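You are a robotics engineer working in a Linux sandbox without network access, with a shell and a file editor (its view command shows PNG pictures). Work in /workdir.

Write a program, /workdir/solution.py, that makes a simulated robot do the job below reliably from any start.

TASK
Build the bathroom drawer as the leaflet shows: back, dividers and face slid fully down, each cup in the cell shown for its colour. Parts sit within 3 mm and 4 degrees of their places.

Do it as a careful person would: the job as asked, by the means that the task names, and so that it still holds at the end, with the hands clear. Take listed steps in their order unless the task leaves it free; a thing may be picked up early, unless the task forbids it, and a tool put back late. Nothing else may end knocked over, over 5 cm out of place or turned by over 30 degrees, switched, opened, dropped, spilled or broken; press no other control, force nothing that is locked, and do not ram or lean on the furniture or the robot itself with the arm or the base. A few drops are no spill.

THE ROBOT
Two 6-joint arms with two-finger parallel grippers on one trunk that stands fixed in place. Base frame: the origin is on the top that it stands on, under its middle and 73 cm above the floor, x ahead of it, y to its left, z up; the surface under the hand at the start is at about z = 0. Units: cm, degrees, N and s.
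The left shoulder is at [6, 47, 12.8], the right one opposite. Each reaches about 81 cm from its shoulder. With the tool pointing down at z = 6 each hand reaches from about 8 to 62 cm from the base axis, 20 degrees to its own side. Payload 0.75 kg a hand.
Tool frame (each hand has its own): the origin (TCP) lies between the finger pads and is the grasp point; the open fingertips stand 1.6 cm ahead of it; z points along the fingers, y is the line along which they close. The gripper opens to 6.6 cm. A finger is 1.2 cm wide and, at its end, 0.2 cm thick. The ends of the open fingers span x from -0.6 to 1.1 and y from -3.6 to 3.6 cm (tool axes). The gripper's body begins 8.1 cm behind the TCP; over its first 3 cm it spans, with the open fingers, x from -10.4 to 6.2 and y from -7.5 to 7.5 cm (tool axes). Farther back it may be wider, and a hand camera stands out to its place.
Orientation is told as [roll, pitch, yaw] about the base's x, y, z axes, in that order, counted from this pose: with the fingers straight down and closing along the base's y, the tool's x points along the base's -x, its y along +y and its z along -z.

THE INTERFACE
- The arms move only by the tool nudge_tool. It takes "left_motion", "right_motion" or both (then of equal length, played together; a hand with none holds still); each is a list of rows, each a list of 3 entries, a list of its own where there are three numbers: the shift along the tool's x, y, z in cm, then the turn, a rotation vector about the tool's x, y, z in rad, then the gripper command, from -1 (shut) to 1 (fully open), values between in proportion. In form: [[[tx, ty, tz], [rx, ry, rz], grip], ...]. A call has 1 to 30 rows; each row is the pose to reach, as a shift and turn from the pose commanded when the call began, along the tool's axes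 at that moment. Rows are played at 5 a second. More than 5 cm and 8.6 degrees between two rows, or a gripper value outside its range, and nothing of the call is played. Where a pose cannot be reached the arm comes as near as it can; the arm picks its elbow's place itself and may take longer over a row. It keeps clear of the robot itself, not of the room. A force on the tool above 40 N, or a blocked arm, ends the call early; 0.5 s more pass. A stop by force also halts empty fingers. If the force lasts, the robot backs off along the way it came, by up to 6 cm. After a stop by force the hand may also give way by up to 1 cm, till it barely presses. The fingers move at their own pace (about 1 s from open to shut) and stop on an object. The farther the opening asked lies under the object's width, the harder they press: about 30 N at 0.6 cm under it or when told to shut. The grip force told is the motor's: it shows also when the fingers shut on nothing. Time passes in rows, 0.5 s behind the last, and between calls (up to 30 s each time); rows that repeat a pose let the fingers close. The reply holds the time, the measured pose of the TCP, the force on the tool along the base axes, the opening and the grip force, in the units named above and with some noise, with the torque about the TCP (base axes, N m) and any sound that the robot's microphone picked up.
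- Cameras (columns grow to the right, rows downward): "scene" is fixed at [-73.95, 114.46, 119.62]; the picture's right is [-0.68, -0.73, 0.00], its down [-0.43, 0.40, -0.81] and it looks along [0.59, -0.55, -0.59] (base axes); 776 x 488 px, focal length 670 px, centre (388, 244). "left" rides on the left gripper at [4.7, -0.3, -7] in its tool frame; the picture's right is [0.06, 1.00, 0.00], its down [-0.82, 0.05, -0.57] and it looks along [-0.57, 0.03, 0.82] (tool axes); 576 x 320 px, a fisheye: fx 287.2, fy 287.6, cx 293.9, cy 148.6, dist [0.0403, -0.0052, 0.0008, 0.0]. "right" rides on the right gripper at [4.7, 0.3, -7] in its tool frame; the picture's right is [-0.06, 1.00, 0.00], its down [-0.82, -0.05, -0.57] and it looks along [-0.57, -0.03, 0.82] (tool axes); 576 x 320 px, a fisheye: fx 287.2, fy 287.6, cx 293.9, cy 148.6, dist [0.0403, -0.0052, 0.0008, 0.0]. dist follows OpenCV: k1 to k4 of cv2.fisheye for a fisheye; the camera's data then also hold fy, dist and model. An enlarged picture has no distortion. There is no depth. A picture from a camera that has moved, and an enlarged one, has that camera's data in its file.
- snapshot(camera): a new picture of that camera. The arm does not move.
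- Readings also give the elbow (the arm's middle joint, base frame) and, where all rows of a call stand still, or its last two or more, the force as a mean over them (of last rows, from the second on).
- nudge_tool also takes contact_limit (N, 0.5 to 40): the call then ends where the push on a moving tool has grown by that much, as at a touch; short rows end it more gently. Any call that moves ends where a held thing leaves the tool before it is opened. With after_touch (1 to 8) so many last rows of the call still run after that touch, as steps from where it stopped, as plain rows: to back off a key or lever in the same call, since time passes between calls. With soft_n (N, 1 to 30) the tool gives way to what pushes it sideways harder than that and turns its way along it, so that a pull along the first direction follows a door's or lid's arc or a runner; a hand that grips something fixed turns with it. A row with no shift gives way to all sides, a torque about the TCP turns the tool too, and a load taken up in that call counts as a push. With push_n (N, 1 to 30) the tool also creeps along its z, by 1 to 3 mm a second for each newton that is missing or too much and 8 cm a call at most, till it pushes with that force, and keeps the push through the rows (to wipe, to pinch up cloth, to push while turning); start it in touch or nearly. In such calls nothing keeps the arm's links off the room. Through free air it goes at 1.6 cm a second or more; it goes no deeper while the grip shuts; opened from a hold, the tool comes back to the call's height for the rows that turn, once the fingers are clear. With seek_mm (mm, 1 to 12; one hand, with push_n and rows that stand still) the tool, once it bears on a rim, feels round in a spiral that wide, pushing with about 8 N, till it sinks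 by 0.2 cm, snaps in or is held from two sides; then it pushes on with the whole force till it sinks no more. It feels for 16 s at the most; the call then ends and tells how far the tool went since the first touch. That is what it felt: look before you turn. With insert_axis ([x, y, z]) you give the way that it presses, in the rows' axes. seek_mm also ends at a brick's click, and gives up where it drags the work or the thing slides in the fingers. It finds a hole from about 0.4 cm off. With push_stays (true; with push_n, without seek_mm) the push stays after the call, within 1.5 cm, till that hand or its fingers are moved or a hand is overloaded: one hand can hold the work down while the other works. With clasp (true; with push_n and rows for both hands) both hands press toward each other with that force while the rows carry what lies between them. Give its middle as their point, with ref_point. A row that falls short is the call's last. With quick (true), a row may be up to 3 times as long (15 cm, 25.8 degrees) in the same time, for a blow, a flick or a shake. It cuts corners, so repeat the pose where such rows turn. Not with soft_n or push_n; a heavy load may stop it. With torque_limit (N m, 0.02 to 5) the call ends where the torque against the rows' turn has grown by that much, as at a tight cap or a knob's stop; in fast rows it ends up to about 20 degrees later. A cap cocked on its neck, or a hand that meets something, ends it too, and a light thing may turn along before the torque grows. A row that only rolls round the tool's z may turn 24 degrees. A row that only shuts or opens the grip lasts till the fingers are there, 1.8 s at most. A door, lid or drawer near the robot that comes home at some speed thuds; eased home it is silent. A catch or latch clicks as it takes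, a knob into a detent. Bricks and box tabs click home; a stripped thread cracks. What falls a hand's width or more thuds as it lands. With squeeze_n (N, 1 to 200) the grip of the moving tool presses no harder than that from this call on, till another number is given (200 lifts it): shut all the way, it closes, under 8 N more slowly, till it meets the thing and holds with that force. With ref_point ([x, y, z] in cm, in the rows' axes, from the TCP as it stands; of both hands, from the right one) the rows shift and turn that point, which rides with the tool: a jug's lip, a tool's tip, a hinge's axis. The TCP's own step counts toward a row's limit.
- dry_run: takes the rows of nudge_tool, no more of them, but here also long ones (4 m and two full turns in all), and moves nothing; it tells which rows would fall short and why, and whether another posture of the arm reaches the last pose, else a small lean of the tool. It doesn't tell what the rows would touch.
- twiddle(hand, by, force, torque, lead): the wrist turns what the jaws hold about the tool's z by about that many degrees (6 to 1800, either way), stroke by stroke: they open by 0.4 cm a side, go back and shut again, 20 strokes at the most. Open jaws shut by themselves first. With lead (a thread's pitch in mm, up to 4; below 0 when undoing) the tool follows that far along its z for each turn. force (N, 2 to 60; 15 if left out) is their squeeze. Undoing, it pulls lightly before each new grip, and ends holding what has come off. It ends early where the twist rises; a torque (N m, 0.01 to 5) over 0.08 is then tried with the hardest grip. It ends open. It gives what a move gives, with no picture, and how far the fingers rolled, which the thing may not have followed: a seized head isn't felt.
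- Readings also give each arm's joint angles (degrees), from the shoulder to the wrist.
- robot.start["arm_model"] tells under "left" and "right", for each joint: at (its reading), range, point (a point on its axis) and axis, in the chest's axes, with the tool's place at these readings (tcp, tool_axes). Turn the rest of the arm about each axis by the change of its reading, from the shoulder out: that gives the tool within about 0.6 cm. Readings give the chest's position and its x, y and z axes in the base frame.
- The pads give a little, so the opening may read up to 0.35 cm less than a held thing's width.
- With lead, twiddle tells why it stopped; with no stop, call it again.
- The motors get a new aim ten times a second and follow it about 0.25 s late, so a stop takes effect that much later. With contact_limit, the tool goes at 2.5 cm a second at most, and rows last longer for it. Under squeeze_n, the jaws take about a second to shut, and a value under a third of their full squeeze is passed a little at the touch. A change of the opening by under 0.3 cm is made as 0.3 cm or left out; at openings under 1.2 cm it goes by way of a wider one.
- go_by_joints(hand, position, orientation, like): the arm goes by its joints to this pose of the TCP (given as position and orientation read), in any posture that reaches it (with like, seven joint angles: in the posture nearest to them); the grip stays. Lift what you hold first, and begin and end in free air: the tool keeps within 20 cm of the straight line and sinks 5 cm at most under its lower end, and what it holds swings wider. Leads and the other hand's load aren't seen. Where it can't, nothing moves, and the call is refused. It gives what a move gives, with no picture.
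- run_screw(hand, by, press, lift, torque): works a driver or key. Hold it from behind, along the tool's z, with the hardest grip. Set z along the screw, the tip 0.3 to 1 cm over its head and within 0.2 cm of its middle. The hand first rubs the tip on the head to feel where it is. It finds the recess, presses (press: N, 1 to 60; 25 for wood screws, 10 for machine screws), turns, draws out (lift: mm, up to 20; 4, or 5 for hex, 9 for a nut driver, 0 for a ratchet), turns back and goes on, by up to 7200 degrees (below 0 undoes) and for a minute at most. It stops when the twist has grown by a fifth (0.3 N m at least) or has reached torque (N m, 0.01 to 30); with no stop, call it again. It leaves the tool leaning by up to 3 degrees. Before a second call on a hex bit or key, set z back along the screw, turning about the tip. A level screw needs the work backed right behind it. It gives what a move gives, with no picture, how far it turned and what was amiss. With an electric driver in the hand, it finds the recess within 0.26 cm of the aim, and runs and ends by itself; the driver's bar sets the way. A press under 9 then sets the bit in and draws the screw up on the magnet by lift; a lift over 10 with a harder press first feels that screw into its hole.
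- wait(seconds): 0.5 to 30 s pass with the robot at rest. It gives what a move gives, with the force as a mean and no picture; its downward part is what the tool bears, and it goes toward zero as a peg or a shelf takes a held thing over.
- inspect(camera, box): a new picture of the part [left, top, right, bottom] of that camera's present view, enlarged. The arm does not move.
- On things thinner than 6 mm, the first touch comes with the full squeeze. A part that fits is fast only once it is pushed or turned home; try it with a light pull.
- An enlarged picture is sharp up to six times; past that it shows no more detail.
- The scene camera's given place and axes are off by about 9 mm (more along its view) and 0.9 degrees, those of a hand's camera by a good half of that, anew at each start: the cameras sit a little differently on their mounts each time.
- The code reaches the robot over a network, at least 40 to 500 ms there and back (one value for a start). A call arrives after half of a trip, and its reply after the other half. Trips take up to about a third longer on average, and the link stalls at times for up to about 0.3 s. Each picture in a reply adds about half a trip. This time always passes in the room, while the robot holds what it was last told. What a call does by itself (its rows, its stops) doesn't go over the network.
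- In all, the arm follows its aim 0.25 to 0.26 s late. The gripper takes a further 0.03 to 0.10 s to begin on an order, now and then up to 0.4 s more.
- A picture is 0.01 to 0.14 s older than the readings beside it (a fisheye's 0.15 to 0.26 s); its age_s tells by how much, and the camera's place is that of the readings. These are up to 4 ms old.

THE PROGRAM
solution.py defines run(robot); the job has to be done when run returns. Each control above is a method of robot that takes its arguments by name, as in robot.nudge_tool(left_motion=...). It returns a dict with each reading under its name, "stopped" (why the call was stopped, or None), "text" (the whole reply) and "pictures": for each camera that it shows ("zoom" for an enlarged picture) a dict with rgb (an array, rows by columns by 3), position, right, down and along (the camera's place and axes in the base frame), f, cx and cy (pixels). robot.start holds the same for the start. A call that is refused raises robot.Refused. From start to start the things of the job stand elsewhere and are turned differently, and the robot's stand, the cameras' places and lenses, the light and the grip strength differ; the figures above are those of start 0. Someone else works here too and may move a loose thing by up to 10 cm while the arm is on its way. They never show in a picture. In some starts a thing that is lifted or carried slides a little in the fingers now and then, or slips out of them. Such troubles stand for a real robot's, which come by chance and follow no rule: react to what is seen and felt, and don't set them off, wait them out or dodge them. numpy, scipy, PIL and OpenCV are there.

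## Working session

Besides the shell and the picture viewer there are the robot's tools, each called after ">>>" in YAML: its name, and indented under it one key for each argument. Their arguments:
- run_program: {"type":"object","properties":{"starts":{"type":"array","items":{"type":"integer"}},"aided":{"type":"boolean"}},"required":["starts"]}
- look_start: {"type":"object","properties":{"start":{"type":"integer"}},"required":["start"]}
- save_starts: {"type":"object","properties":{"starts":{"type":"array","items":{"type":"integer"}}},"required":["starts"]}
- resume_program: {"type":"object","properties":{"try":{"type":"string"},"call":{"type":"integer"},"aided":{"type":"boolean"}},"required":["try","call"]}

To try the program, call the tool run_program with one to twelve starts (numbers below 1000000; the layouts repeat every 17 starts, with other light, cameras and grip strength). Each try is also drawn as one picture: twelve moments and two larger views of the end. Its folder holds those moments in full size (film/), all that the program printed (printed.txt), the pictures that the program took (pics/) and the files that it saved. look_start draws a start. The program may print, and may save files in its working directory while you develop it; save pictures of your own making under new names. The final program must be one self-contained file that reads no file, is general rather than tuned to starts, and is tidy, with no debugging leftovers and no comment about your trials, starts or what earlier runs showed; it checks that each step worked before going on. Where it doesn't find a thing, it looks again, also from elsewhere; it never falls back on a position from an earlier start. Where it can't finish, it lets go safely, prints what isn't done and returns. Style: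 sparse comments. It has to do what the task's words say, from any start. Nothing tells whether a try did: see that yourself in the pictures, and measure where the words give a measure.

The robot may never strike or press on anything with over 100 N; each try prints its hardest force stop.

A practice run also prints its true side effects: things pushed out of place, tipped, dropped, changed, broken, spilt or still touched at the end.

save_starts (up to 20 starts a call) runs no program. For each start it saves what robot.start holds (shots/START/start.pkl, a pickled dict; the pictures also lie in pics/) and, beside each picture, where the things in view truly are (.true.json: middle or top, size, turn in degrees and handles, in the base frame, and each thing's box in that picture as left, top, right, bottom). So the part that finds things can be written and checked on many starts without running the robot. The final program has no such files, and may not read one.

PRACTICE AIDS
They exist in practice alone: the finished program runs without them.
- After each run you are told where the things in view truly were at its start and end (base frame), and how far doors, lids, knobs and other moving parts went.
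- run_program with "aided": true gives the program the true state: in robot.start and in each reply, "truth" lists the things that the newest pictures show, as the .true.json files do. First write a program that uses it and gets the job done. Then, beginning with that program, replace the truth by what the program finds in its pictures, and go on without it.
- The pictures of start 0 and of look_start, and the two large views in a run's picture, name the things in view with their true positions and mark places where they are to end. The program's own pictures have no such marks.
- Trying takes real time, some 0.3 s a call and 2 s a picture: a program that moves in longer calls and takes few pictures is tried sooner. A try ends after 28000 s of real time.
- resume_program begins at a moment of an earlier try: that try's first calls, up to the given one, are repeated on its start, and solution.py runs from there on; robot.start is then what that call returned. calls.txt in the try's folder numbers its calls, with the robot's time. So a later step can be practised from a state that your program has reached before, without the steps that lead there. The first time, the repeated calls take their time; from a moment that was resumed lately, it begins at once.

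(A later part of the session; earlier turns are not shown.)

```bash
cd /workdir && ls && wc -l src/*.py && cat src/a_geom.py src/b_vision.py
```

```text
__pycache__
build.py
dev.py
exp
mont.py
pics
runs
shots
solution.py
src
start0
view
  160 src/a_geom.py
  342 src/b_vision.py
  124 src/c_parts.py
  244 src/d_arm.py
  162 src/e_plan.py
  223 src/f_scene.py
  211 src/g_grasp.py
 1466 total
import copy
import functools
import heapq
import itertools
import math

import cv2
import numpy as np
from scipy.spatial.transform import Rotation

# ---------------------------------------------------------------- geometry

EX, EY, EZ = np.eye(3)
DOWN = np.diag([-1.0, 1.0, -1.0])
rad, deg = np.radians, np.degrees


def unit(v):
    v = np.asarray(v, float)
    return v / (np.linalg.norm(v) + 1e-12)


def rot(v):
    return cv2.Rodrigues(np.asarray(v, float).reshape(3, 1))[0]


def rotvec(R):
    return Rotation.from_matrix(R).as_rotvec()


def rx(a):
    c, s = math.cos(rad(a)), math.sin(rad(a))
    return np.array([[1, 0, 0], [0, c, -s], [0, s, c]])


def ry(a):
    c, s = math.cos(rad(a)), math.sin(rad(a))
    return np.array([[c, 0, s], [0, 1, 0], [-s, 0, c]])


def rz(a):
    c, s = math.cos(rad(a)), math.sin(rad(a))
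    return np.array([[c, -s, 0], [s, c, 0], [0, 0, 1]])


def pose(p=(0, 0, 0), R=None):
    T = np.eye(4)
    T[:3, 3] = p
    if R is not None:
        T[:3, :3] = R
    return T


def inv(T):
    R = T[:3, :3].T
    return pose(-R @ T[:3, 3], R)


def apply(T, P):
    return np.asarray(P, float) @ T[:3, :3].T + T[:3, 3]


def shifted(T, d):
    return pose(T[:3, 3] + d, T[:3, :3])


def gap(A, B):
    """Distance in cm and angle in degrees between two poses."""
    c = (np.trace(A[:3, :3].T @ B[:3, :3]) - 1) / 2
    return float(np.linalg.norm(A[:3, 3] - B[:3, 3])), math.degrees(math.acos(max(-1, min(1, c))))


def blend(A, B, t):
    R = A[:3, :3] @ rot(t * rotvec(A[:3, :3].T @ B[:3, :3]))
    return pose(A[:3, 3] + t * (B[:3, 3] - A[:3, 3]), R)


def yaw_of(T):
    return math.degrees(math.atan2(T[1, 0], T[0, 0]))


def tilt_of(T):
    return math.degrees(math.acos(max(-1, min(1, T[2, 2]))))


def wrap(a, period=360):
    return (a + period / 2) % period - period / 2


def axes_zy(z, y):
    z = unit(z)
    y = unit(y - z * np.dot(y, z))
    return np.column_stack([np.cross(y, z), y, z])


def tool_pose(position, orientation):
    r, p, y = orientation
    return pose(position, rz(y) @ ry(p) @ rx(r) @ DOWN)


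def tool_angles(T):
    return Rotation.from_matrix(T[:3, :3] @ DOWN).as_euler("xyz", degrees=True)


class Chain:
    """Kinematics of one arm; joints as read, without the dummy third one."""

    def __init__(self, model, chest):
        keep = [0, 1, 3, 4, 5, 6]
        points = np.array(model["point"], float)
        self.limits = np.array(model["range"], float)[keep]
        self.shoulder = points[1] + np.asarray(chest, float)
        self.sign = float(np.sign(model["axis"][0][2]))
        self.upper = np.linalg.norm(points[3] - points[1])
        self.fore = np.linalg.norm(points[5] - points[3])
        self.hand = np.linalg.norm(np.array(model["tcp"]) - points[5])
        d = rz(-self.sign * model["at"][0]) @ (points[3] - points[1])
        self.crank = math.degrees(math.atan2(d[0], d[2])) - model["at"][1]

    def links(self, q):
        s = self.sign
        R1 = rz(s * q[0])
        elbow = self.shoulder + R1 @ ry(q[1] + self.crank)[:, 2] * self.upper
        R3 = R1 @ ry(q[1] + q[2])
        wrist = elbow + R3[:, 2] * self.fore
        R = R3 @ rz(s * q[3]) @ ry(q[4]) @ rz(s * q[5])
        return elbow, wrist, pose(wrist + R[:, 2] * self.hand, R)

    def fk(self, q):
        return self.links(q)[2]

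    def solve(self, T, margin=3.0):
        s = self.sign
        d = T[:3, 3] - T[:3, 2] * self.hand - self.shoulder
        r, dist = math.hypot(d[0], d[1]), np.linalg.norm(d)
        c = (dist ** 2 - self.upper ** 2 - self.fore ** 2) / (2 * self.upper * self.fore)
        if abs(c) >= math.cos(rad(4 * margin)):
            return []
        bend = math.acos(c)
        lift = math.atan2(r, d[2]) - math.atan2(self.fore * math.sin(bend), self.upper + self.fore * c)
        q1 = math.degrees(math.atan2(d[1], d[0]))
        q2 = math.degrees(lift) - self.crank
        q3 = math.degrees(bend) + self.crank
        W = (rz(q1) @ ry(q2 + q3)).T @ T[:3, :3]
        q5 = math.degrees(math.acos(max(-1, min(1, W[2, 2]))))
        q4 = math.degrees(math.atan2(W[1, 2], W[0, 2]))
        q6 = math.degrees(math.atan2(W[2, 1], -W[2, 0]))
        found = [np.array([s * q1, q2, q3, s * q4, q5, s * q6]),
                 np.array([s * q1, q2, q3, s * wrap(q4 + 180), -q5, s * wrap(q6 + 180)])]
        return [q for q in found if self.room(q) >= margin]

    def room(self, q):
        return float(min((q - self.limits[:, 0]).min(), (self.limits[:, 1] - q).min()))

    def ik(self, T, near=None, margin=3.0):
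        found = self.solve(T, margin)
        if near is None:
            found = [q for q in found if q[4] > 0]
            return found[0] if found else None
        return min(found, key=lambda q: np.abs(q - near).max(), default=None)


# ---------------------------------------------------------------- edge models and pictures

class Body:
    """Solid boxes and the edges to look for; rounded edges count only where they are the outline."""

    def __init__(self, boxes, edges, spacing=0.5, outline=(), solid=None):
        self.boxes = np.sort(np.array(boxes, float).reshape(-1, 2, 3), axis=1)
        self.solid = self.boxes if solid is None else np.sort(np.array(solid, float), axis=1)
        edges = list(edges) + [o[:2] for o in outline]
        self.edges = np.array(edges, float).reshape(-1, 2, 3)
        points, along, index = [], [], []
        for k, (a, b) in enumerate(self.edges):
            length = np.linalg.norm(b - a)
            n = max(1, int(round(length / (spacing if length > 3 else 0.3))))
            points.append(a + np.outer((np.arange(n) + 0.5) / n, b - a))
            along.append(np.tile((b - a) / length, (n, 1)))
            index.append(np.full(n, k))
        self.points, self.along, self.index = np.vstack(points), np.vstack(along), np.concatenate(index)
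        sides = np.zeros((len(self.edges), 2, 3))
        sides[len(sides) - len(outline):] = np.reshape([o[2:] for o in outline], (-1, 2, 3))
        self.sides = sides[self.index]
        self.low, self.high = self.solid[:, 0].min(0), self.solid[:, 1].max(0)
        self.middle = (self.low + self.high) / 2
        self.corners = np.array(list(itertools.product(*zip(self.low, self.high))))


def box_edges(low, high):
    corners = list(itertools.product(*zip(low, high)))
    return [(a, b) for a, b in itertools.combinations(corners, 2)
            if sum(u != v for u, v in zip(a, b)) == 1]


def hidden_by(boxes, T, points, eye, shrink=0.03):
    Ti = inv(T)
    P, E = apply(Ti, points), apply(Ti, eye)
    d = P - E
    d = np.where(np.abs(d) < 1e-9, 1e-9, d)[:, None, :]
    t0, t1 = (boxes[None, :, 0] + shrink - E) / d, (boxes[None, :, 1] - shrink - E) / d
    near, far = np.minimum(t0, t1).max(2), np.maximum(t0, t1).min(2)
    return ((near < far) & (near < 1) & (far > 0)).any(1)


def camera_pose(picture):
    u, _, vt = np.linalg.svd(np.column_stack([picture["right"], picture["down"], picture["along"]]))
    return pose(picture["position"], u @ vt)


class View:
    """An undistorted picture with its camera's pose as read."""

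    def __init__(self, picture):
        self.rgb = np.ascontiguousarray(picture["rgb"], np.uint8)
        self.f, self.c = float(picture["f"]), np.array([picture["cx"], picture["cy"]], float) - 0.5
        self.read = camera_pose(picture)
        self.T = self.read.copy()
        self.size = np.array(self.rgb.shape[1::-1])
        self.blocked = np.zeros(self.rgb.shape[:2], bool)
        log = np.log(self.rgb.astype(np.float32) + 14)
        mix = np.array([[0.3, 0.5, 0.2], [1.1, -1.1, 0], [0.4, 0.4, -0.8]], np.float32)
        self.feature = cv2.GaussianBlur(log @ mix.T, (0, 0), 0.8)
        self.explained, self.maps = self.blocked.copy(), {}

    def pixels(self, C):
        return self.f * C[..., :2] / np.maximum(C[..., 2:], 1e-3) + self.c

    def project(self, P):
        return self.pixels(apply(inv(self.T), P))

    def rays(self, uv):
        d = (np.asarray(uv, float) - self.c) / self.f
        d = np.concatenate([d, np.ones(d.shape[:-1] + (1,))], -1) @ self.T[:3, :3].T
        return d / np.linalg.norm(d, axis=-1, keepdims=True)

    def on_level(self, uv, z):
        d = self.rays(uv)
        return self.T[:3, 3] + d * ((z - self.T[2, 3]) / np.minimum(d[..., 2:], -1e-3))

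    def shows(self, uv, border=3):
        ok = ((uv > border) & (uv < self.size - 1 - border)).all(-1)
        ij = np.where(ok[..., None], uv, 0).astype(int)
        return ok & ~self.blocked[ij[..., 1], ij[..., 0]]

    def colours(self, uv, image=None):
        uv = np.asarray(uv, np.float32).reshape(-1, 1, 2)
        image = self.rgb if image is None else image
        return cv2.remap(image, uv, None, cv2.INTER_LINEAR, borderMode=cv2.BORDER_REPLICATE)[:, 0]

    def edge_maps(self, blur):
        """Edge strength by direction, saturated and spread over about `blur` pixels."""
        if blur not in self.maps:
            smooth = cv2.GaussianBlur(self.feature, (0, 0), 0.7)
            gx, gy = (cv2.Sobel(smooth, cv2.CV_32F, a, 1 - a, scale=1 / 8) for a in (1, 0))
            xx, yy, xy = (gx * gx).sum(2), (gy * gy).sum(2), (gx * gy).sum(2)
            strength = (xx + yy) / (xx + yy + 0.03 ** 2) * 255
            strength[self.blocked | self.explained] = 0
            angle = (deg(0.5 * np.arctan2(2 * xy, xx - yy)) % 180).astype(np.uint8)
            kernel = cv2.getStructuringElement(cv2.MORPH_ELLIPSE, (2 * int(blur) + 1,) * 2)
            maps = []
            for k in range(12):
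                near = np.exp(-(wrap(np.arange(256) + 0.5 - 15 * k, 180) / 14) ** 2).astype(np.float32)
                m = cv2.GaussianBlur(strength * cv2.LUT(angle, near), (0, 0), 1.0).astype(np.uint8)
                maps.append(cv2.GaussianBlur(cv2.dilate(m, kernel), (0, 0), 0.6 * blur))
            self.maps[blur] = np.array(maps)
        return self.maps[blur]

    def edge_scores(self, P, D, poses, blur):
        """Edge support of sample points for each of many poses in the camera's frame."""
        maps, poses = self.edge_maps(blur), np.asarray(poses, np.float32)
        P, D, scores = P.astype(np.float32), D.astype(np.float32), []
        for part in np.array_split(poses, max(1, len(poses) * len(P) // 200000)):
            Rt = part[:, :3, :3].transpose(0, 2, 1)
            C, A = P @ Rt + part[:, None, :3, 3], D @ Rt
            uv = self.pixels(C)
            t = A[..., :2] * C[..., 2:] - C[..., :2] * A[..., 2:]
            bins = np.rint(np.arctan2(t[..., 0], -t[..., 1]) * (12 / np.pi)).astype(int) % 12
            ok = ((uv >= 0) & (uv < self.size - 1)).all(-1) & (C[..., 2] > 1)
            ij = np.where(ok[..., None], uv + 0.5, 0).astype(int)
            scores.append((maps[bins, ij[..., 1], ij[..., 0]] * ok).mean(1) / 255)
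        return np.concatenate(scores)

    def nearest_edges(self, uv, normal, reach):
        """Offsets along the normals to the most plausible edges, and their weights."""
        n = int(reach) + 2
        steps = np.arange(-n, n + 1, dtype=np.float32)
        tangent = normal[:, ::-1] * [-1, 1]
        profile = 0
        for side in (-2.0, 0.0, 2.0):
            grid = (uv + side * tangent)[:, None] + steps[None, :, None] * normal[:, None]
            profile = profile + cv2.remap(self.feature, grid.astype(np.float32), None, cv2.INTER_LINEAR,
                                          borderMode=cv2.BORDER_REPLICATE) / 3
        g = np.linalg.norm(profile[:, 2:] - profile[:, :-2], axis=2) / 2
        left, mid, right = g[:, :-2], g[:, 1:-1], g[:, 2:]
        offset = steps[2:-2] + 0.5 * (left - right) / np.minimum(left - 2 * mid + right, -1e-9)
        merit = mid ** 2 / (mid ** 2 + 0.03 ** 2) * ((mid >= left) & (mid > right) & (mid > 0.011))
        best = np.argmax(merit * np.exp(-np.minimum(np.abs(offset) / (0.8 * reach), 9) ** 2), 1)
        rows = np.arange(len(uv))
        weight = merit[rows, best]
        return np.where(weight > 0, offset[rows, best], 0), weight


class Thing:
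    def __init__(self, body, T, name=""):
        self.body, self.T, self.name = body, T, name

    @property
    def middle(self):
        return apply(self.T, self.body.middle)


def visible_samples(view, thing, others=()):
    P = apply(thing.T, thing.body.points)
    C = apply(inv(view.T), P)
    facing = (thing.body.sides * (apply(inv(thing.T), view.T[:3, 3]) - thing.body.points)[:, None]).sum(2)
    keep = np.flatnonzero((C[:, 2] > 2) & view.shows(view.pixels(C)) & (facing.prod(1) <= 0))
    for other in [thing] + [o for o in others if o is not thing]:
        if len(keep):
            keep = keep[~hidden_by(other.body.boxes, other.T, P[keep], view.T[:3, 3])]
    return keep


def match_edges(view, thing, keep, reach):
    """Pixel residuals, weights, world points and the residuals' gradients by those points."""
    P = apply(thing.T, thing.body.points[keep])
    C = apply(inv(view.T), P)
    A = thing.body.along[keep] @ (view.T[:3, :3].T @ thing.T[:3, :3]).T
    t = A[:, :2] * C[:, 2:] - C[:, :2] * A[:, 2:]
    length = np.linalg.norm(t, axis=1, keepdims=True) + 1e-9
    normal = t[:, ::-1] * [-1, 1] / length
    offset, weight = view.nearest_edges(view.pixels(C), normal, reach)
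    weight = weight * np.clip(length[:, 0] / C[:, 2] / 0.4, 0, 1)
    G = np.column_stack([normal, -(normal * C[:, :2]).sum(1) / C[:, 2]]) * (view.f / C[:, 2:])
    return offset, weight, P, G @ view.T[:3, :3].T


class Free:
    """A pose that a fit may change, with how far it is thought to be off (cm, degrees)."""

    def __init__(self, owners, pivot, shift, turn, axes=None):
        self.owners = owners if isinstance(owners, list) else [owners]
        self.pivot = np.array(pivot, float)
        self.sigma = np.concatenate([np.broadcast_to(shift, 3), rad(np.broadcast_to(turn, 3))])
        self.axes = np.eye(3) if axes is None else axes
        self.moved = np.zeros(6)

    def motion(self, step):
        R = rot(self.axes @ step[3:])
        return pose(self.pivot + self.axes @ step[:3] - R @ self.pivot, R)

    def move(self, step):
        M = self.motion(step)
        for owner in self.owners:
            owner.T = M @ owner.T
        self.pivot = self.pivot + self.axes @ step[:3]
        self.moved = self.moved + step


def refine(pairs, frees, others=(), reaches=(10, 6, 4, 2.5, 2.5)):
    """Fit the free poses to the edges of (view, thing) pairs; returns their covariance."""
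    n = 6 * len(frees)
    prior = np.concatenate([1 / f.sigma ** 2 for f in frees])
    H = np.diag(prior)
    for reach in reaches:
        rows, offsets, weights = [np.zeros((0, n))], [np.zeros(0)], [np.zeros(0)]
        for view, thing in pairs:
            keep = visible_samples(view, thing, others)
            if len(keep) < 3:
                continue
            offset, weight, P, G = match_edges(view, thing, keep, reach)
            J = np.zeros((len(keep), n))
            for k, free in enumerate(frees):
                sign = any(o is thing for o in free.owners) - any(o is view for o in free.owners)
                J[:, 6 * k:6 * k + 6] = sign * np.hstack([G @ free.axes, np.cross(P - free.pivot, G) @ free.axes])
            crowd = np.bincount(thing.body.index[keep])[thing.body.index[keep]]
            rows.append(J), offsets.append(offset), weights.append(weight / np.sqrt(1 + crowd / 8))
        J, r, w = np.vstack(rows), np.concatenate(offsets), np.concatenate(weights)
        moved = np.concatenate([f.moved for f in frees])
        step = np.zeros(n)
        for scale in (0.6 * reach, 0.35 * reach, 0.25 * reach, 0.25 * reach):
            k = w / (1 + ((r - J @ step) / scale) ** 2) ** 2 / max(0.7, 0.2 * reach) ** 2
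            H = J.T @ (J * k[:, None]) + np.diag(prior)
            step = np.linalg.solve(H, J.T @ (k * r) - prior * moved)
        for k, free in enumerate(frees):
            free.move(step[6 * k:6 * k + 6])
    return np.linalg.inv(H)


def support(view, thing, others=()):
    """Share of the thing's visible edge samples that lie on an edge, and their number."""
    keep = visible_samples(view, thing, others)
    if len(keep) < 3:
        return 0.0, 0
    offset, weight, _, _ = match_edges(view, thing, keep, 2.5)
    return float(np.mean(np.sqrt(weight) * np.exp(-(offset / 1.3) ** 2))), len(keep)


def motions(free, steps):
    R = Rotation.from_rotvec(steps[:, 3:] @ free.axes.T).as_matrix()
    M = np.tile(np.eye(4), (len(steps), 1, 1))
    M[:, :3, :3], M[:, :3, 3] = R, free.pivot + steps[:, :3] @ free.axes.T - R @ free.pivot
    return M


def search(pairs, free, others=(), blur=5, count=4000, tries=4):
    """Find a pose that may be far off: score random guesses, improve the best, keep the one that fits."""
    rng = np.random.default_rng(1)
    samples = []
    for view, thing in pairs:
        keep = visible_samples(view, thing, others)
        if len(keep) >= 3:
            samples.append((view, thing, keep))
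    total = sum(len(keep) for _, _, keep in samples)
    if not total:
        return 0.0
    samples = [(v, t, keep[::1 + total // 220]) for v, t, keep in samples]

    def score(steps, spread):
        M, result = motions(free, steps), 0
        for view, thing, keep in samples:
            between = np.linalg.inv(M) if any(o is view for o in free.owners) else M
            result = result + len(keep) * view.edge_scores(
                thing.body.points[keep], thing.body.along[keep], inv(view.T) @ between @ thing.T, spread)
        return result / sum(len(s[2]) for s in samples) - 0.002 * ((steps / free.sigma) ** 2).sum(1)

    steps = rng.normal(size=(count, 6)) * free.sigma
    steps[0] = 0
    steps = steps[np.argsort(-score(steps, blur))[:12]]
    for width, spread in ((0.3, blur), (0.2, blur), (0.12, blur), (0.08, 2), (0.05, 2)):
        cloud = steps[:, None] + rng.normal(size=(len(steps), 50, 6)) * free.sigma * width
        cloud[:, 0] = steps
        scores = score(cloud.reshape(-1, 6), spread).reshape(len(steps), -1)
        steps = cloud[np.arange(len(steps)), scores.argmax(1)]
    start = [o.T for o in free.owners], free.pivot, free.moved
    results = []
    for step in steps[np.argsort(-scores.max(1))[:tries]]:
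        free.move(step)
        refine(pairs, [free], others, (7, 5, 3.5, 2.5))
        shares = np.array([support(v, t, others) for v, t in pairs])
        fit = shares[:, 0] @ shares[:, 1] / max(shares[:, 1].sum(), 0.7 * total)
        results.append((fit - 0.002 * ((free.moved / free.sigma) ** 2).sum(),
                        ([o.T for o in free.owners], free.pivot, free.moved)))
        restore(free, start)
    fit, best = max(results, key=lambda r: r[0])
    restore(free, best)
    return float(fit)


def restore(free, state):
    for owner, T in zip(free.owners, state[0]):
        owner.T = T
    free.pivot, free.moved = state[1:]


def explain(view, things):
    """Leaves the edges of known things out of later searches in this picture."""
    mask = np.zeros(view.blocked.shape, np.uint8)
    for thing in things:
        keep = visible_samples(view, thing, things)
        P, D = apply(thing.T, thing.body.points[keep]), 0.3 * thing.body.along[keep] @ thing.T[:3, :3].T
        ends = np.stack([view.project(P - D), view.project(P + D)], 1)
        cv2.polylines(mask, list(np.rint(ends).astype(np.int32)), False, 1, 5)
    view.explained, view.maps = mask > 0, {}


def sweep(views, body, rests, spots, blur=6, samples=70):
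    """Edge evidence for a body in each resting pose (rows) with its middle over each spot (columns)."""
    total, weight = np.zeros((2, len(rests), len(spots)))
    tiles = np.unique(np.floor(spots[:, :2] / 14), axis=0, return_inverse=True)[1].ravel()
    for tile in np.unique(tiles):
        here = np.flatnonzero(tiles == tile)
        for k, rest in enumerate(rests):
            poses = np.tile(rest, (len(here), 1, 1))
            poses[:, :3, 3] += spots[here]
            middles = apply(rest, body.middle) + spots[here]
            for view in views:
                seen = view.shows(view.project(middles), 15)
                if not seen.any():
                    continue
                keep = visible_samples(view, Thing(body, shifted(rest, spots[here[seen]].mean(0))))
                if len(keep) < 20:
                    continue
                keep = keep[np.linspace(0, len(keep) - 1, samples).astype(int)]
                total[k, here[seen]] += view.edge_scores(body.points[keep], body.along[keep],
                                                         inv(view.T) @ poses[seen], blur)
                weight[k, here[seen]] += 1
    return total / (weight + 0.4)


def resting(body, R):
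    """The body turned by R, lying on z = 0 with its middle over the origin."""
    corners = np.array([c for box in body.solid for c in itertools.product(*zip(*box))]) @ R.T
    return pose([*-(R @ body.middle)[:2], -corners[:, 2].min()], R)


def grid(xs, ys, step):
    return np.array([(x, y, 0) for x in np.arange(*xs, step) for y in np.arange(*ys, step)], float)


def fit_of(views, thing, others):
    shares = np.array([(0, 0)] + [support(view, thing, others) for view in views])
    return float(shares[:, 0] @ shares[:, 1] / max(shares[:, 1].sum(), 0.3 * len(thing.body.points)))
```

```bash
cd /workdir && cat src/c_parts.py src/d_arm.py
```

```text
# ---------------------------------------------------------------- the kit, measured in cm

BOARD_TOP = 1.2
FLOOR, RIM, PITCH = 0.6, 7.0, 6.05
LONG_ROWS, BACK_ROW, MIDDLE_ROW = (6.95, 13.0), 19.2, 9.975


def mirrored(items, signs=(-1, 1, 1)):
    return list(items) + [np.array(item) * signs for item in items]


def make_shell():
    """Origin: bottom middle of the outer front; y runs to the back."""
    wide, deep, inner, slot, front = 13.0, 20.7, 11.8, 12.3, 1.2
    cuts = [0] + [y + s * w for y, w in zip(LONG_ROWS + (BACK_ROW,), (0.33, 0.33, 0.48)) for s in (-1, 1)] + [deep]
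    boxes = [((slot, 0, 0), (wide, deep, RIM - 0.2)), ((slot + 0.2, 0, 0), (wide, deep, RIM)),
             ((7.95, -0.6, 0), (9.05, 0, 4.6))]
    edges = [((wide, 0, RIM), (wide, deep, RIM)), ((wide, 0, 0), (wide, deep, 0)),
             ((wide, 0, 0), (wide, 0, RIM)), ((wide, deep, 0), (wide, deep, RIM)),
             ((inner, front, FLOOR), (inner, front, RIM)), ((inner, deep, FLOOR), (inner, deep, RIM)),
             ((inner, 0, RIM), (wide, 0, RIM)), ((inner, deep, RIM), (wide, deep, RIM)),
             ((7.7, -0.6, 0), (7.7, -0.6, 4.5)), ((9.3, -0.6, 0), (9.3, -0.6, 4.5)), ((7.7, -0.6, 0), (9.3, -0.6, 0))]
    for k, (a, b) in enumerate(zip(cuts[::2], cuts[1::2])):
        top_a, top_b = a + 0.2 * (k > 0), b - 0.2 * (k < 3)
        boxes += [((inner, a, 0), (slot + 0.1, b, RIM - 0.2)), ((inner, top_a, 0), (slot, top_b, RIM))]
        if k < 3:
            edges += [((inner, max(top_a, front), RIM), (inner, top_b, RIM)), ((slot, top_a, RIM), (slot, top_b, RIM)),
                      ((inner, b, FLOOR), (inner, b, RIM - 0.2)), ((inner, max(a, front), FLOOR), (inner, b, FLOOR))]
        if k > 0:
            edges.append(((inner, a, FLOOR), (inner, a, RIM - 0.2)))
    across = [(inner, 0, RIM), (inner, front, RIM), (wide, 0, 0), (wide, deep, 0), (inner, deep, FLOOR),
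              (inner, front, FLOOR)]
    middle = [((-wide, 0, 0), (wide, deep, FLOOR)), ((-inner, 0, 0), (inner, front, RIM))]
    walls = [((inner, 0, 0), (wide, deep, RIM)), ((7.7, -0.6, 0), (9.3, 0, 5.3))]
    return Body(mirrored(boxes) + middle, mirrored(edges) + [((-x, y, z), (x, y, z)) for x, y, z in across],
                solid=mirrored(walls) + middle)


def make_divider(half, slots, slotted_top):
    """Origin: middle of the bottom edge."""
    t, height = 0.3, 4.5
    xs = [-half] + [c + s * 0.34 for c in slots for s in (-1, 1)] + [half]
    plain, slotted = (0, height) if slotted_top else (height, 0)
    root, mouth = (slotted + (plain - slotted) * d / height for d in (2.3, 0.2))
    boxes = [((-half, -t, plain), (half, t, root))]
    edges = [((-half, t, plain), (half, t, plain)), ((-half, t, 0), (-half, t, height)), ((half, t, 0), (half, t, height))]
    for a, b in zip(xs[::2], xs[1::2]):
        boxes.append(((a, -t, 0), (b, t, height)))
        edges.append(((a + 0.2 * (a > -half), t, slotted), (b - 0.2 * (b < half), t, slotted)))
    for a, b in zip(xs[1:-1:2], xs[2:-1:2]):
        edges += [((a, t, mouth), (a, t, root)), ((b, t, mouth), (b, t, root)), ((a, t, root), (b, t, root))]
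    ends = [((x, -t, z), (x, t, z)) for x in (-half, half) for z in (0, height)]
    return Body(boxes, mirrored(edges, (1, -1, 1)) + ends, solid=[((-half, -t, 0), (half, t, height))])


def make_face():
    """Origin: middle of the bottom edge of the side that meets the shell."""
    panel, bar = ((-14, -1.6, 0), (14, 0, 9.5)), ((-5.5, -4.1, 4.9), (5.5, -3.3, 5.7))
    slot = [((7.96, 0, 0.6), (7.96, 0, 5.5)), ((9.04, 0, 0.6), (9.04, 0, 5.5)), ((7.96, 0, 5.5), (9.04, 0, 5.5))]
    return Body([panel, bar] + mirrored([((4.4, -3.4, 4.95), (5.1, -1.6, 5.65))]),
                box_edges(*panel) + box_edges(*bar) + mirrored(slot))


def make_cup():
    boxes, edges, outline = [((-2.35, -2.35, 0.1), (2.35, 2.35, 0.4))], [], []
    for k in range(4):
        turn = rz(90 * k).T
        edges += [np.array(e) @ turn for e in (((2.62, -2.05, 6.15), (2.62, 2.05, 6.15)),
                                               ((2.32, -1.95, 6.18), (2.32, 1.95, 6.18)),
                                               ((2.43, -1.85, 0.27), (2.43, 1.85, 0.27)))]
        outline.append(np.array(((2.31, 2.31, 0.4), (2.5, 2.5, 5.9), (1, 0, -0.03), (0, 1, -0.03))) @ turn)
        for z0, z1, out in ((0.1, 2, 2.36), (2, 4, 2.42), (4, 6.1, 2.48)):
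            boxes.append(np.array(((out - 0.16, 0.1 - out, z0), (out, out - 0.1, z1))) @ turn)
    return Body(boxes, edges, 0.4, outline, [((-2.58, -2.58, 0), (2.58, 2.58, 6.2))])


def make_leaflet():
    """Origin: middle of the foot; x to the reader's right, y up the sheet."""
    def frame(x0, y0, x1, y1):
        c = [(x0, y0, 0), (x1, y0, 0), (x1, y1, 0), (x0, y1, 0)]
        return list(zip(c, c[1:] + c[:1]))
    lines = [((x, 0.7, 0), (x, 27.2, 0)) for x in (-10.2, -0.15, 9.85)] + [((-20, 13.95, 0), (20, 13.95, 0))]
    drawing = frame(10.65, 3.72, 19.2, 10.52) + [((13.15, 2.5, 0), (16.7, 2.5, 0)), ((10.3, 3.2, 0), (19.5, 3.2, 0))]
    return Body([((-21, 0, -0.6), (21, 30, -0.1))], frame(-21, 0, 21, 30) + lines + drawing * 3, 1.0,
                solid=[((-21, 0, -6), (21, 30, 0))])


def make_fingers(width):
    """The fingertips' outline as the hand's own camera sees it, in the tool frame."""
    y = width / 2 - 0.01
    edges = [((0.83, y, 1.61), (-0.15, y, 1.61)), ((0.83, y + 0.22, 1.61), (1.43, y + 1.53, -1.39)),
             ((-0.15, y, 1.61), (-1.97, y + 0.51, -3.39))]
    return Body([((0, 0, -30), (0.1, 0.1, -29))], mirrored(edges, (1, -1, 1)), 0.3)


SHELL, FACE, CUP, LEAFLET = make_shell(), make_face(), make_cup(), make_leaflet()
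LONG = make_divider(12.25, (-PITCH, 0, PITCH), True)
SHORT = make_divider(8.7, (-PITCH / 2, PITCH / 2), False)
BACK = Body([((-12.25, -0.45, 0), (12.25, 0.45, 6.4))], box_edges((-12.25, -0.45, 0), (12.25, 0.45, 6.4)))

# Where each plate's rack stands on the board.
RACKS = [("back", BACK, (0, -28.83)), ("long divider", LONG, (0, -20.03)), ("long divider", LONG, (0, -24.33)),
         ("short divider", SHORT, (2, 19.03)), ("short divider", SHORT, (2, 23.03)),
         ("short divider", SHORT, (2, 27.03)), ("face", FACE, (0, -33.3))]


def make_board():
    slab, blocks = ((-15, -39, 0), (15, 39, BOARD_TOP)), []
    for _, body, (x, y) in RACKS:
        (_, near, _), (half, far, _) = body.boxes[0]
        for end in (x - half + 1.4, x + half - 1.4):
            for a, b in ((far + 0.09, far + 0.86), (near - 0.86, near - 0.09)):
                blocks.append(((end - 0.9, y + a, BOARD_TOP), (end + 0.9, y + b, BOARD_TOP + 1.6)))
    edges = [e for box in [slab] + blocks for e in box_edges(*box) if min(e[0][2], e[1][2]) == box[1][2]]
    return Body([slab] + blocks, edges, 0.7)


BOARD = make_board()


def cell_middle(column, row):
    return np.array([(column - 1.5) * PITCH, MIDDLE_ROW + (row - 1) * PITCH, FLOOR])


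# ---------------------------------------------------------------- the arms

class Trouble(Exception):
    """A step could not be done as planned."""


class Linkage:
    """An arm as it truly is: the given chain plus errors in joints, base, lengths and camera mount."""

    SPREAD = np.array([1.2, 0.8, 0.8, 3.5, 2.5, 4.5] + [0.5] * 3 + [0.4] * 2 + [0.07] * 2 + [0.55] * 3 + [0.5] * 3)

    def __init__(self, given, given_mount, errors=np.zeros(19)):
        self.given, self.given_mount, self.errors = given, given_mount, errors
        self.chain = copy.copy(given)
        self.chain.upper += errors[11]
        self.chain.fore += errors[12]
        self.chain.limits = np.column_stack([given.limits[:, 0] + np.maximum(errors[:6], 0),
                                             given.limits[:, 1] + np.minimum(errors[:6], 0)])
        self.chain.limits[4, 0] = 8
        self.base = pose(given.shoulder + errors[6:9], rot(rad([*errors[9:11], 0]))) @ pose(-given.shoulder)
        self.unbase = inv(self.base)
        self.mount = pose(given_mount[:3, 3] + errors[13:16], rot(rad(errors[16:])) @ given_mount[:3, :3])

    def links(self, q):
        elbow, wrist, T = self.chain.links(q + self.errors[:6])
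        return apply(self.base, elbow), apply(self.base, wrist), self.base @ T

    def fk(self, q):
        return self.base @ self.chain.fk(q + self.errors[:6])

    def ik(self, T, margin=3.0):
        q = self.chain.ik(self.unbase @ T, margin=margin)
        return None if q is None else q - self.errors[:6]


class Arm:
    """Moves one arm along joint paths, leading its soft, sticky joints by their sag and play."""

    SAG = np.array([0, 0.35, 0.35, 1.7, 0.9, 0])
    PLAY = np.array([0.28, 0.42, 0.42, 0.1, 0.14, 0.5])
    PLAY_BY_LOAD = np.array([0, 0.1, 0.14, 0, 0, 0])

    def __init__(self, robot, side):
        self.robot, self.side, self.other = robot, side, None
        self.given = Chain(robot.start["arm_model"][side], robot.start["chest position"])
        self.note(robot.start)
        self.lens = {k: v for k, v in robot.start["pictures"][side].items() if k != "rgb"}
        self.linkage = Linkage(self.given, inv(self.read) @ camera_pose(self.lens))
        self.opening = self.width
        self.held, self.in_hand = None, None
        self.bias, self.lean = np.zeros(6), np.zeros(6)
        self.guess_aim()

    def note(self, reply):
        side = self.side
        self.read = tool_pose(reply[side + "_position"], reply[side + "_orientation"])
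        self.q = self.joints_at(self.read, np.delete(reply[side + "_joint angles"], 2))
        self.width = reply[side + "_grip_width"]
        self.force = np.array(reply[side + "_contact_force"])

    def joints_at(self, T, near):
        q = self.given.ik(T, near, margin=-1)
        return q if q is not None and np.abs(q - near).max() < 5 else np.array(near, float)

    def call(self, control, **arguments):
        reply = getattr(self.robot, control)(**arguments)
        for arm in (self, self.other):
            arm.note(reply)
            if arm.held:
                arm.held.T = arm.tool @ arm.in_hand
        return reply

    @property
    def tool(self):
        return self.linkage.fk(self.q)

    def slack(self, q):
        """How far gravity drags each joint from its aim, and the half width of its play."""
        def energy(angles):
            elbow, wrist, T = self.given.links(angles)
            return (0.9 * elbow[2] + 1.6 * wrist[2] + 9 * T[2, 2]) / 30
        here, load = energy(q), np.zeros(6)
        for j in range(1, 5):
            load[j] = (here - energy(q + 0.1 * np.eye(6)[j])) / rad(0.1)
        return self.SAG * load, self.PLAY + self.PLAY_BY_LOAD * np.abs(load)

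    def guess_aim(self):
        self.bias, self.lean = np.zeros(6), np.zeros(6)
        self.aim, self.anchored = self.q - self.slack(self.q)[0], False

    def anchor(self):
        """Makes the commanded pose known again; only in free air."""
        T = self.given.fk(self.aim)
        try:
            self.call("go_by_joints", hand=self.side, position=T[:3, 3].tolist(),
                      orientation=tool_angles(T).tolist(), like=np.insert(self.aim, 2, 0).tolist())
            self.anchored = True
        except self.robot.Refused:
            pass

    def play(self, aims, **options):
        """Sends joint aims as rows; returns why the robot stopped, if it did."""
        poses, kept = [self.given.fk(self.aim)], [self.aim]
        for aim in aims:
            start, (far, turn) = kept[-1], gap(poses[-1], self.given.fk(aim))
            n = max(1, math.ceil(max(far / 4.7, turn / 8)))
            kept += [start + (aim - start) * (k + 1) / n for k in range(n)]
            poses += [self.given.fk(a) for a in kept[-n:]]
        grip = float(np.clip(self.opening / 3.3 - 1, -1, 1))
        for first in range(0, len(poses) - 1, 30):
            steps = inv(poses[first]) @ np.array(poses[first + 1:first + 31])
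            rows = [[D[:3, 3].tolist(), rotvec(D[:3, :3]).tolist(), grip] for D in steps]
            stopped = self.call("nudge_tool", **{self.side + "_motion": rows}, **options)["stopped"]
            self.aim = kept[first + len(rows)]
            if stopped or np.abs(self.aim - self.q).max() > 7:
                self.guess_aim()
                return stopped or "the arm fell short"
        return None

    def follow(self, path, touching=False, **options):
        aims, q, lean, start = [], self.q, self.lean, self.q
        sag, play = self.slack(q)
        moved = np.zeros(6, bool)
        for target in path:
            moving = np.abs(target - q) > 0.035
            moved |= moving
            lean, q = np.where(moving, np.sign(target - q), lean), np.where(moving, target, q)
            sag, play = self.slack(q)
            aims.append(np.where(moved, q - sag + self.bias + lean * play, self.aim))
        stopped = self.play(aims, **options)
        if not stopped and not touching:
            lead = self.aim - self.q + sag
            slid = moved & (np.abs(self.q - start) > 0.06)
            self.bias = np.where(slid, lead - lean * play, np.clip(self.bias, lead - play, lead + play))
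            self.lean = lean
        return stopped

    def line(self, A, B, step=0.8, turn=2.5, margin=1.0):
        """Joint path of a straight move of the tool, or None where the arm cannot make it."""
        far, angle = gap(A, B)
        n = max(1, math.ceil(max(far / step, angle / turn)))
        path = [self.linkage.ik(blend(A, B, k / n), margin) for k in range(n + 1)]
        if any(q is None for q in path) or np.abs(np.diff(path, axis=0)).max() > 25:
            return None
        return path[1:]

    def move(self, T, step=0.8, **options):
        path = self.line(self.tool, T, step, 3 * step, 0.2)
        if path is None:
            raise Trouble(f"the {self.side} arm cannot make a straight move")
        return self.follow(path + path[-1:], **options)

    def settle(self, T, within=0.05, tries=4):
        for _ in range(tries):
            far, angle = gap(self.tool, T)
            if far < within and angle < 4 * within:
                break
            self.move(T, 0.4)

    def travel(self, corners, pace=1.0):
        path, q = [], self.q
        for corner in corners:
            far, angle = gap(self.given.fk(q), self.given.fk(corner))
            rows = max(far / 3.6, angle / 6.0, np.abs(corner - q).max() / 6.5) / pace
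            n = math.ceil(rows) + 2
            speed = np.minimum(1, np.minimum(np.arange(n) + 0.7, np.arange(n, 0, -1) - 0.5) / 2)
            path += [q + (corner - q) * t for t in np.cumsum(speed) / speed.sum()]
            q = corner
        return self.follow(path)

    def set_grip(self, opening, squeeze=200):
        rows = 2 + int(abs(opening - self.width) / 1.5)
        self.opening = opening
        return self.play([self.aim] * rows, squeeze_n=squeeze)

    def to_fisheye(self, C):
        radial = np.hypot(C[:, 0], C[:, 1]) + 1e-9
        theta = np.arctan2(radial, C[:, 2])
        bent = theta * np.polyval([*self.lens["dist"][::-1], 1], theta ** 2)
        return self.lens["f"] * C[:, :2] * (bent / radial)[:, None] + [self.lens["cx"], self.lens["cy"]]

    def finger_mask(self, view):
        mask = np.zeros(view.blocked.shape, np.uint8)
        for sign in (-1, 1):
            corners = [(x, sign * (self.width / 2 + y), 1.65 - d) for d in (0, 5.2, 7.4)
                       for x in (-0.15 - 0.365 * d, 0.85 + 0.21 * d) for y in (0.07 * d, 0.24 + 0.46 * d)]
            uv = view.pixels(apply(inv(self.linkage.mount), corners))
            cv2.fillConvexPoly(mask, cv2.convexHull(np.clip(uv, -9000, 9000).astype(np.int32)), 1)
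        return cv2.dilate(mask, np.ones((11, 11))) > 0

    def picture(self, points=None):
        """An enlarged picture round the given world points, or a wide one."""
        uv = np.array([[-0.8, -0.4], [0.8, -0.3]])
        if points is not None:
            C = apply(inv(self.tool @ self.linkage.mount), points)
            uv = np.clip(C[:, :2] / np.maximum(C[:, 2:], 1), [-1, -1.1], [1, 0.6])
        middle = np.maximum((uv.min(0) + uv.max(0)) / 2, [-1, -0.42])
        half = max(np.abs(uv - middle).max() + 0.06, 0.2)
        strip = self.to_fisheye(np.array([[middle[0] + s * half, middle[1], 1] for s in (-1, 0, 1)]))
        box = np.clip([strip.min(0) - [0, 12], strip.max(0) + [0, 12]], 0, [576, 320]).astype(int).ravel().tolist()
        view = View(self.robot.inspect(camera=self.side, box=box)["pictures"]["zoom"])
        view.arm, view.q = self, self.joints_at(view.read @ inv(self.linkage.given_mount), self.q)
        view.T = self.linkage.fk(view.q) @ self.linkage.mount
        view.blocked = self.finger_mask(view)
        return view


def pose_error(A, B):
    return np.concatenate([A[:3, 3] - B[:3, 3], rotvec(A[:3, :3] @ B[:3, :3].T)])


def whitener(covariance, shift, turn):
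    return np.linalg.cholesky(np.linalg.inv(covariance + np.diag([shift ** 2] * 3 + [rad(turn) ** 2] * 3))).T


def calibrate(arms, views, mounts):
    """Fits both arms to the camera poses found from the kit; returns the shift that brings the kit's frame to theirs."""
    def parts(x):
        links = {arm: Linkage(arm.given, arm.linkage.given_mount, e) for arm, e in zip(arms, x[3:].reshape(2, -1))}
        return links, pose([x[0], x[1], 0], rz(x[2]))

    def residuals(x):
        links, frame = parts(x)
        r = [v.weight @ pose_error(links[v.arm].fk(v.q) @ links[v.arm].mount, frame @ v.T) for v in views]
        r += [weight @ pose_error(links[arm].mount, mount) for arm, (mount, weight) in mounts.items()]
        return np.concatenate(r)

    spread = np.concatenate([[9, 9, 15], Linkage.SPREAD, Linkage.SPREAD])
    x = np.concatenate([np.zeros(3)] + [arm.linkage.errors for arm in arms])
    trust = 1.0
    for k in range(6):
        r = residuals(x)
        if k < 2:
            J = np.column_stack([(residuals(x + d) - r) / 1e-3 for d in 1e-3 * np.eye(len(x))])
        else:
            trust = np.repeat(1 / (1 + (r.reshape(-1, 6) ** 2).mean(1) / 4), 6)
        H = (J.T * trust) @ J + np.diag(spread ** -2)
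        x = x - np.linalg.solve(H, J.T @ (trust * r) + x / spread ** 2)
    links, frame = parts(x)
    for arm in arms:
        arm.linkage = links[arm]
    return frame, np.sqrt((residuals(x).reshape(-1, 6) ** 2).mean(1))
```

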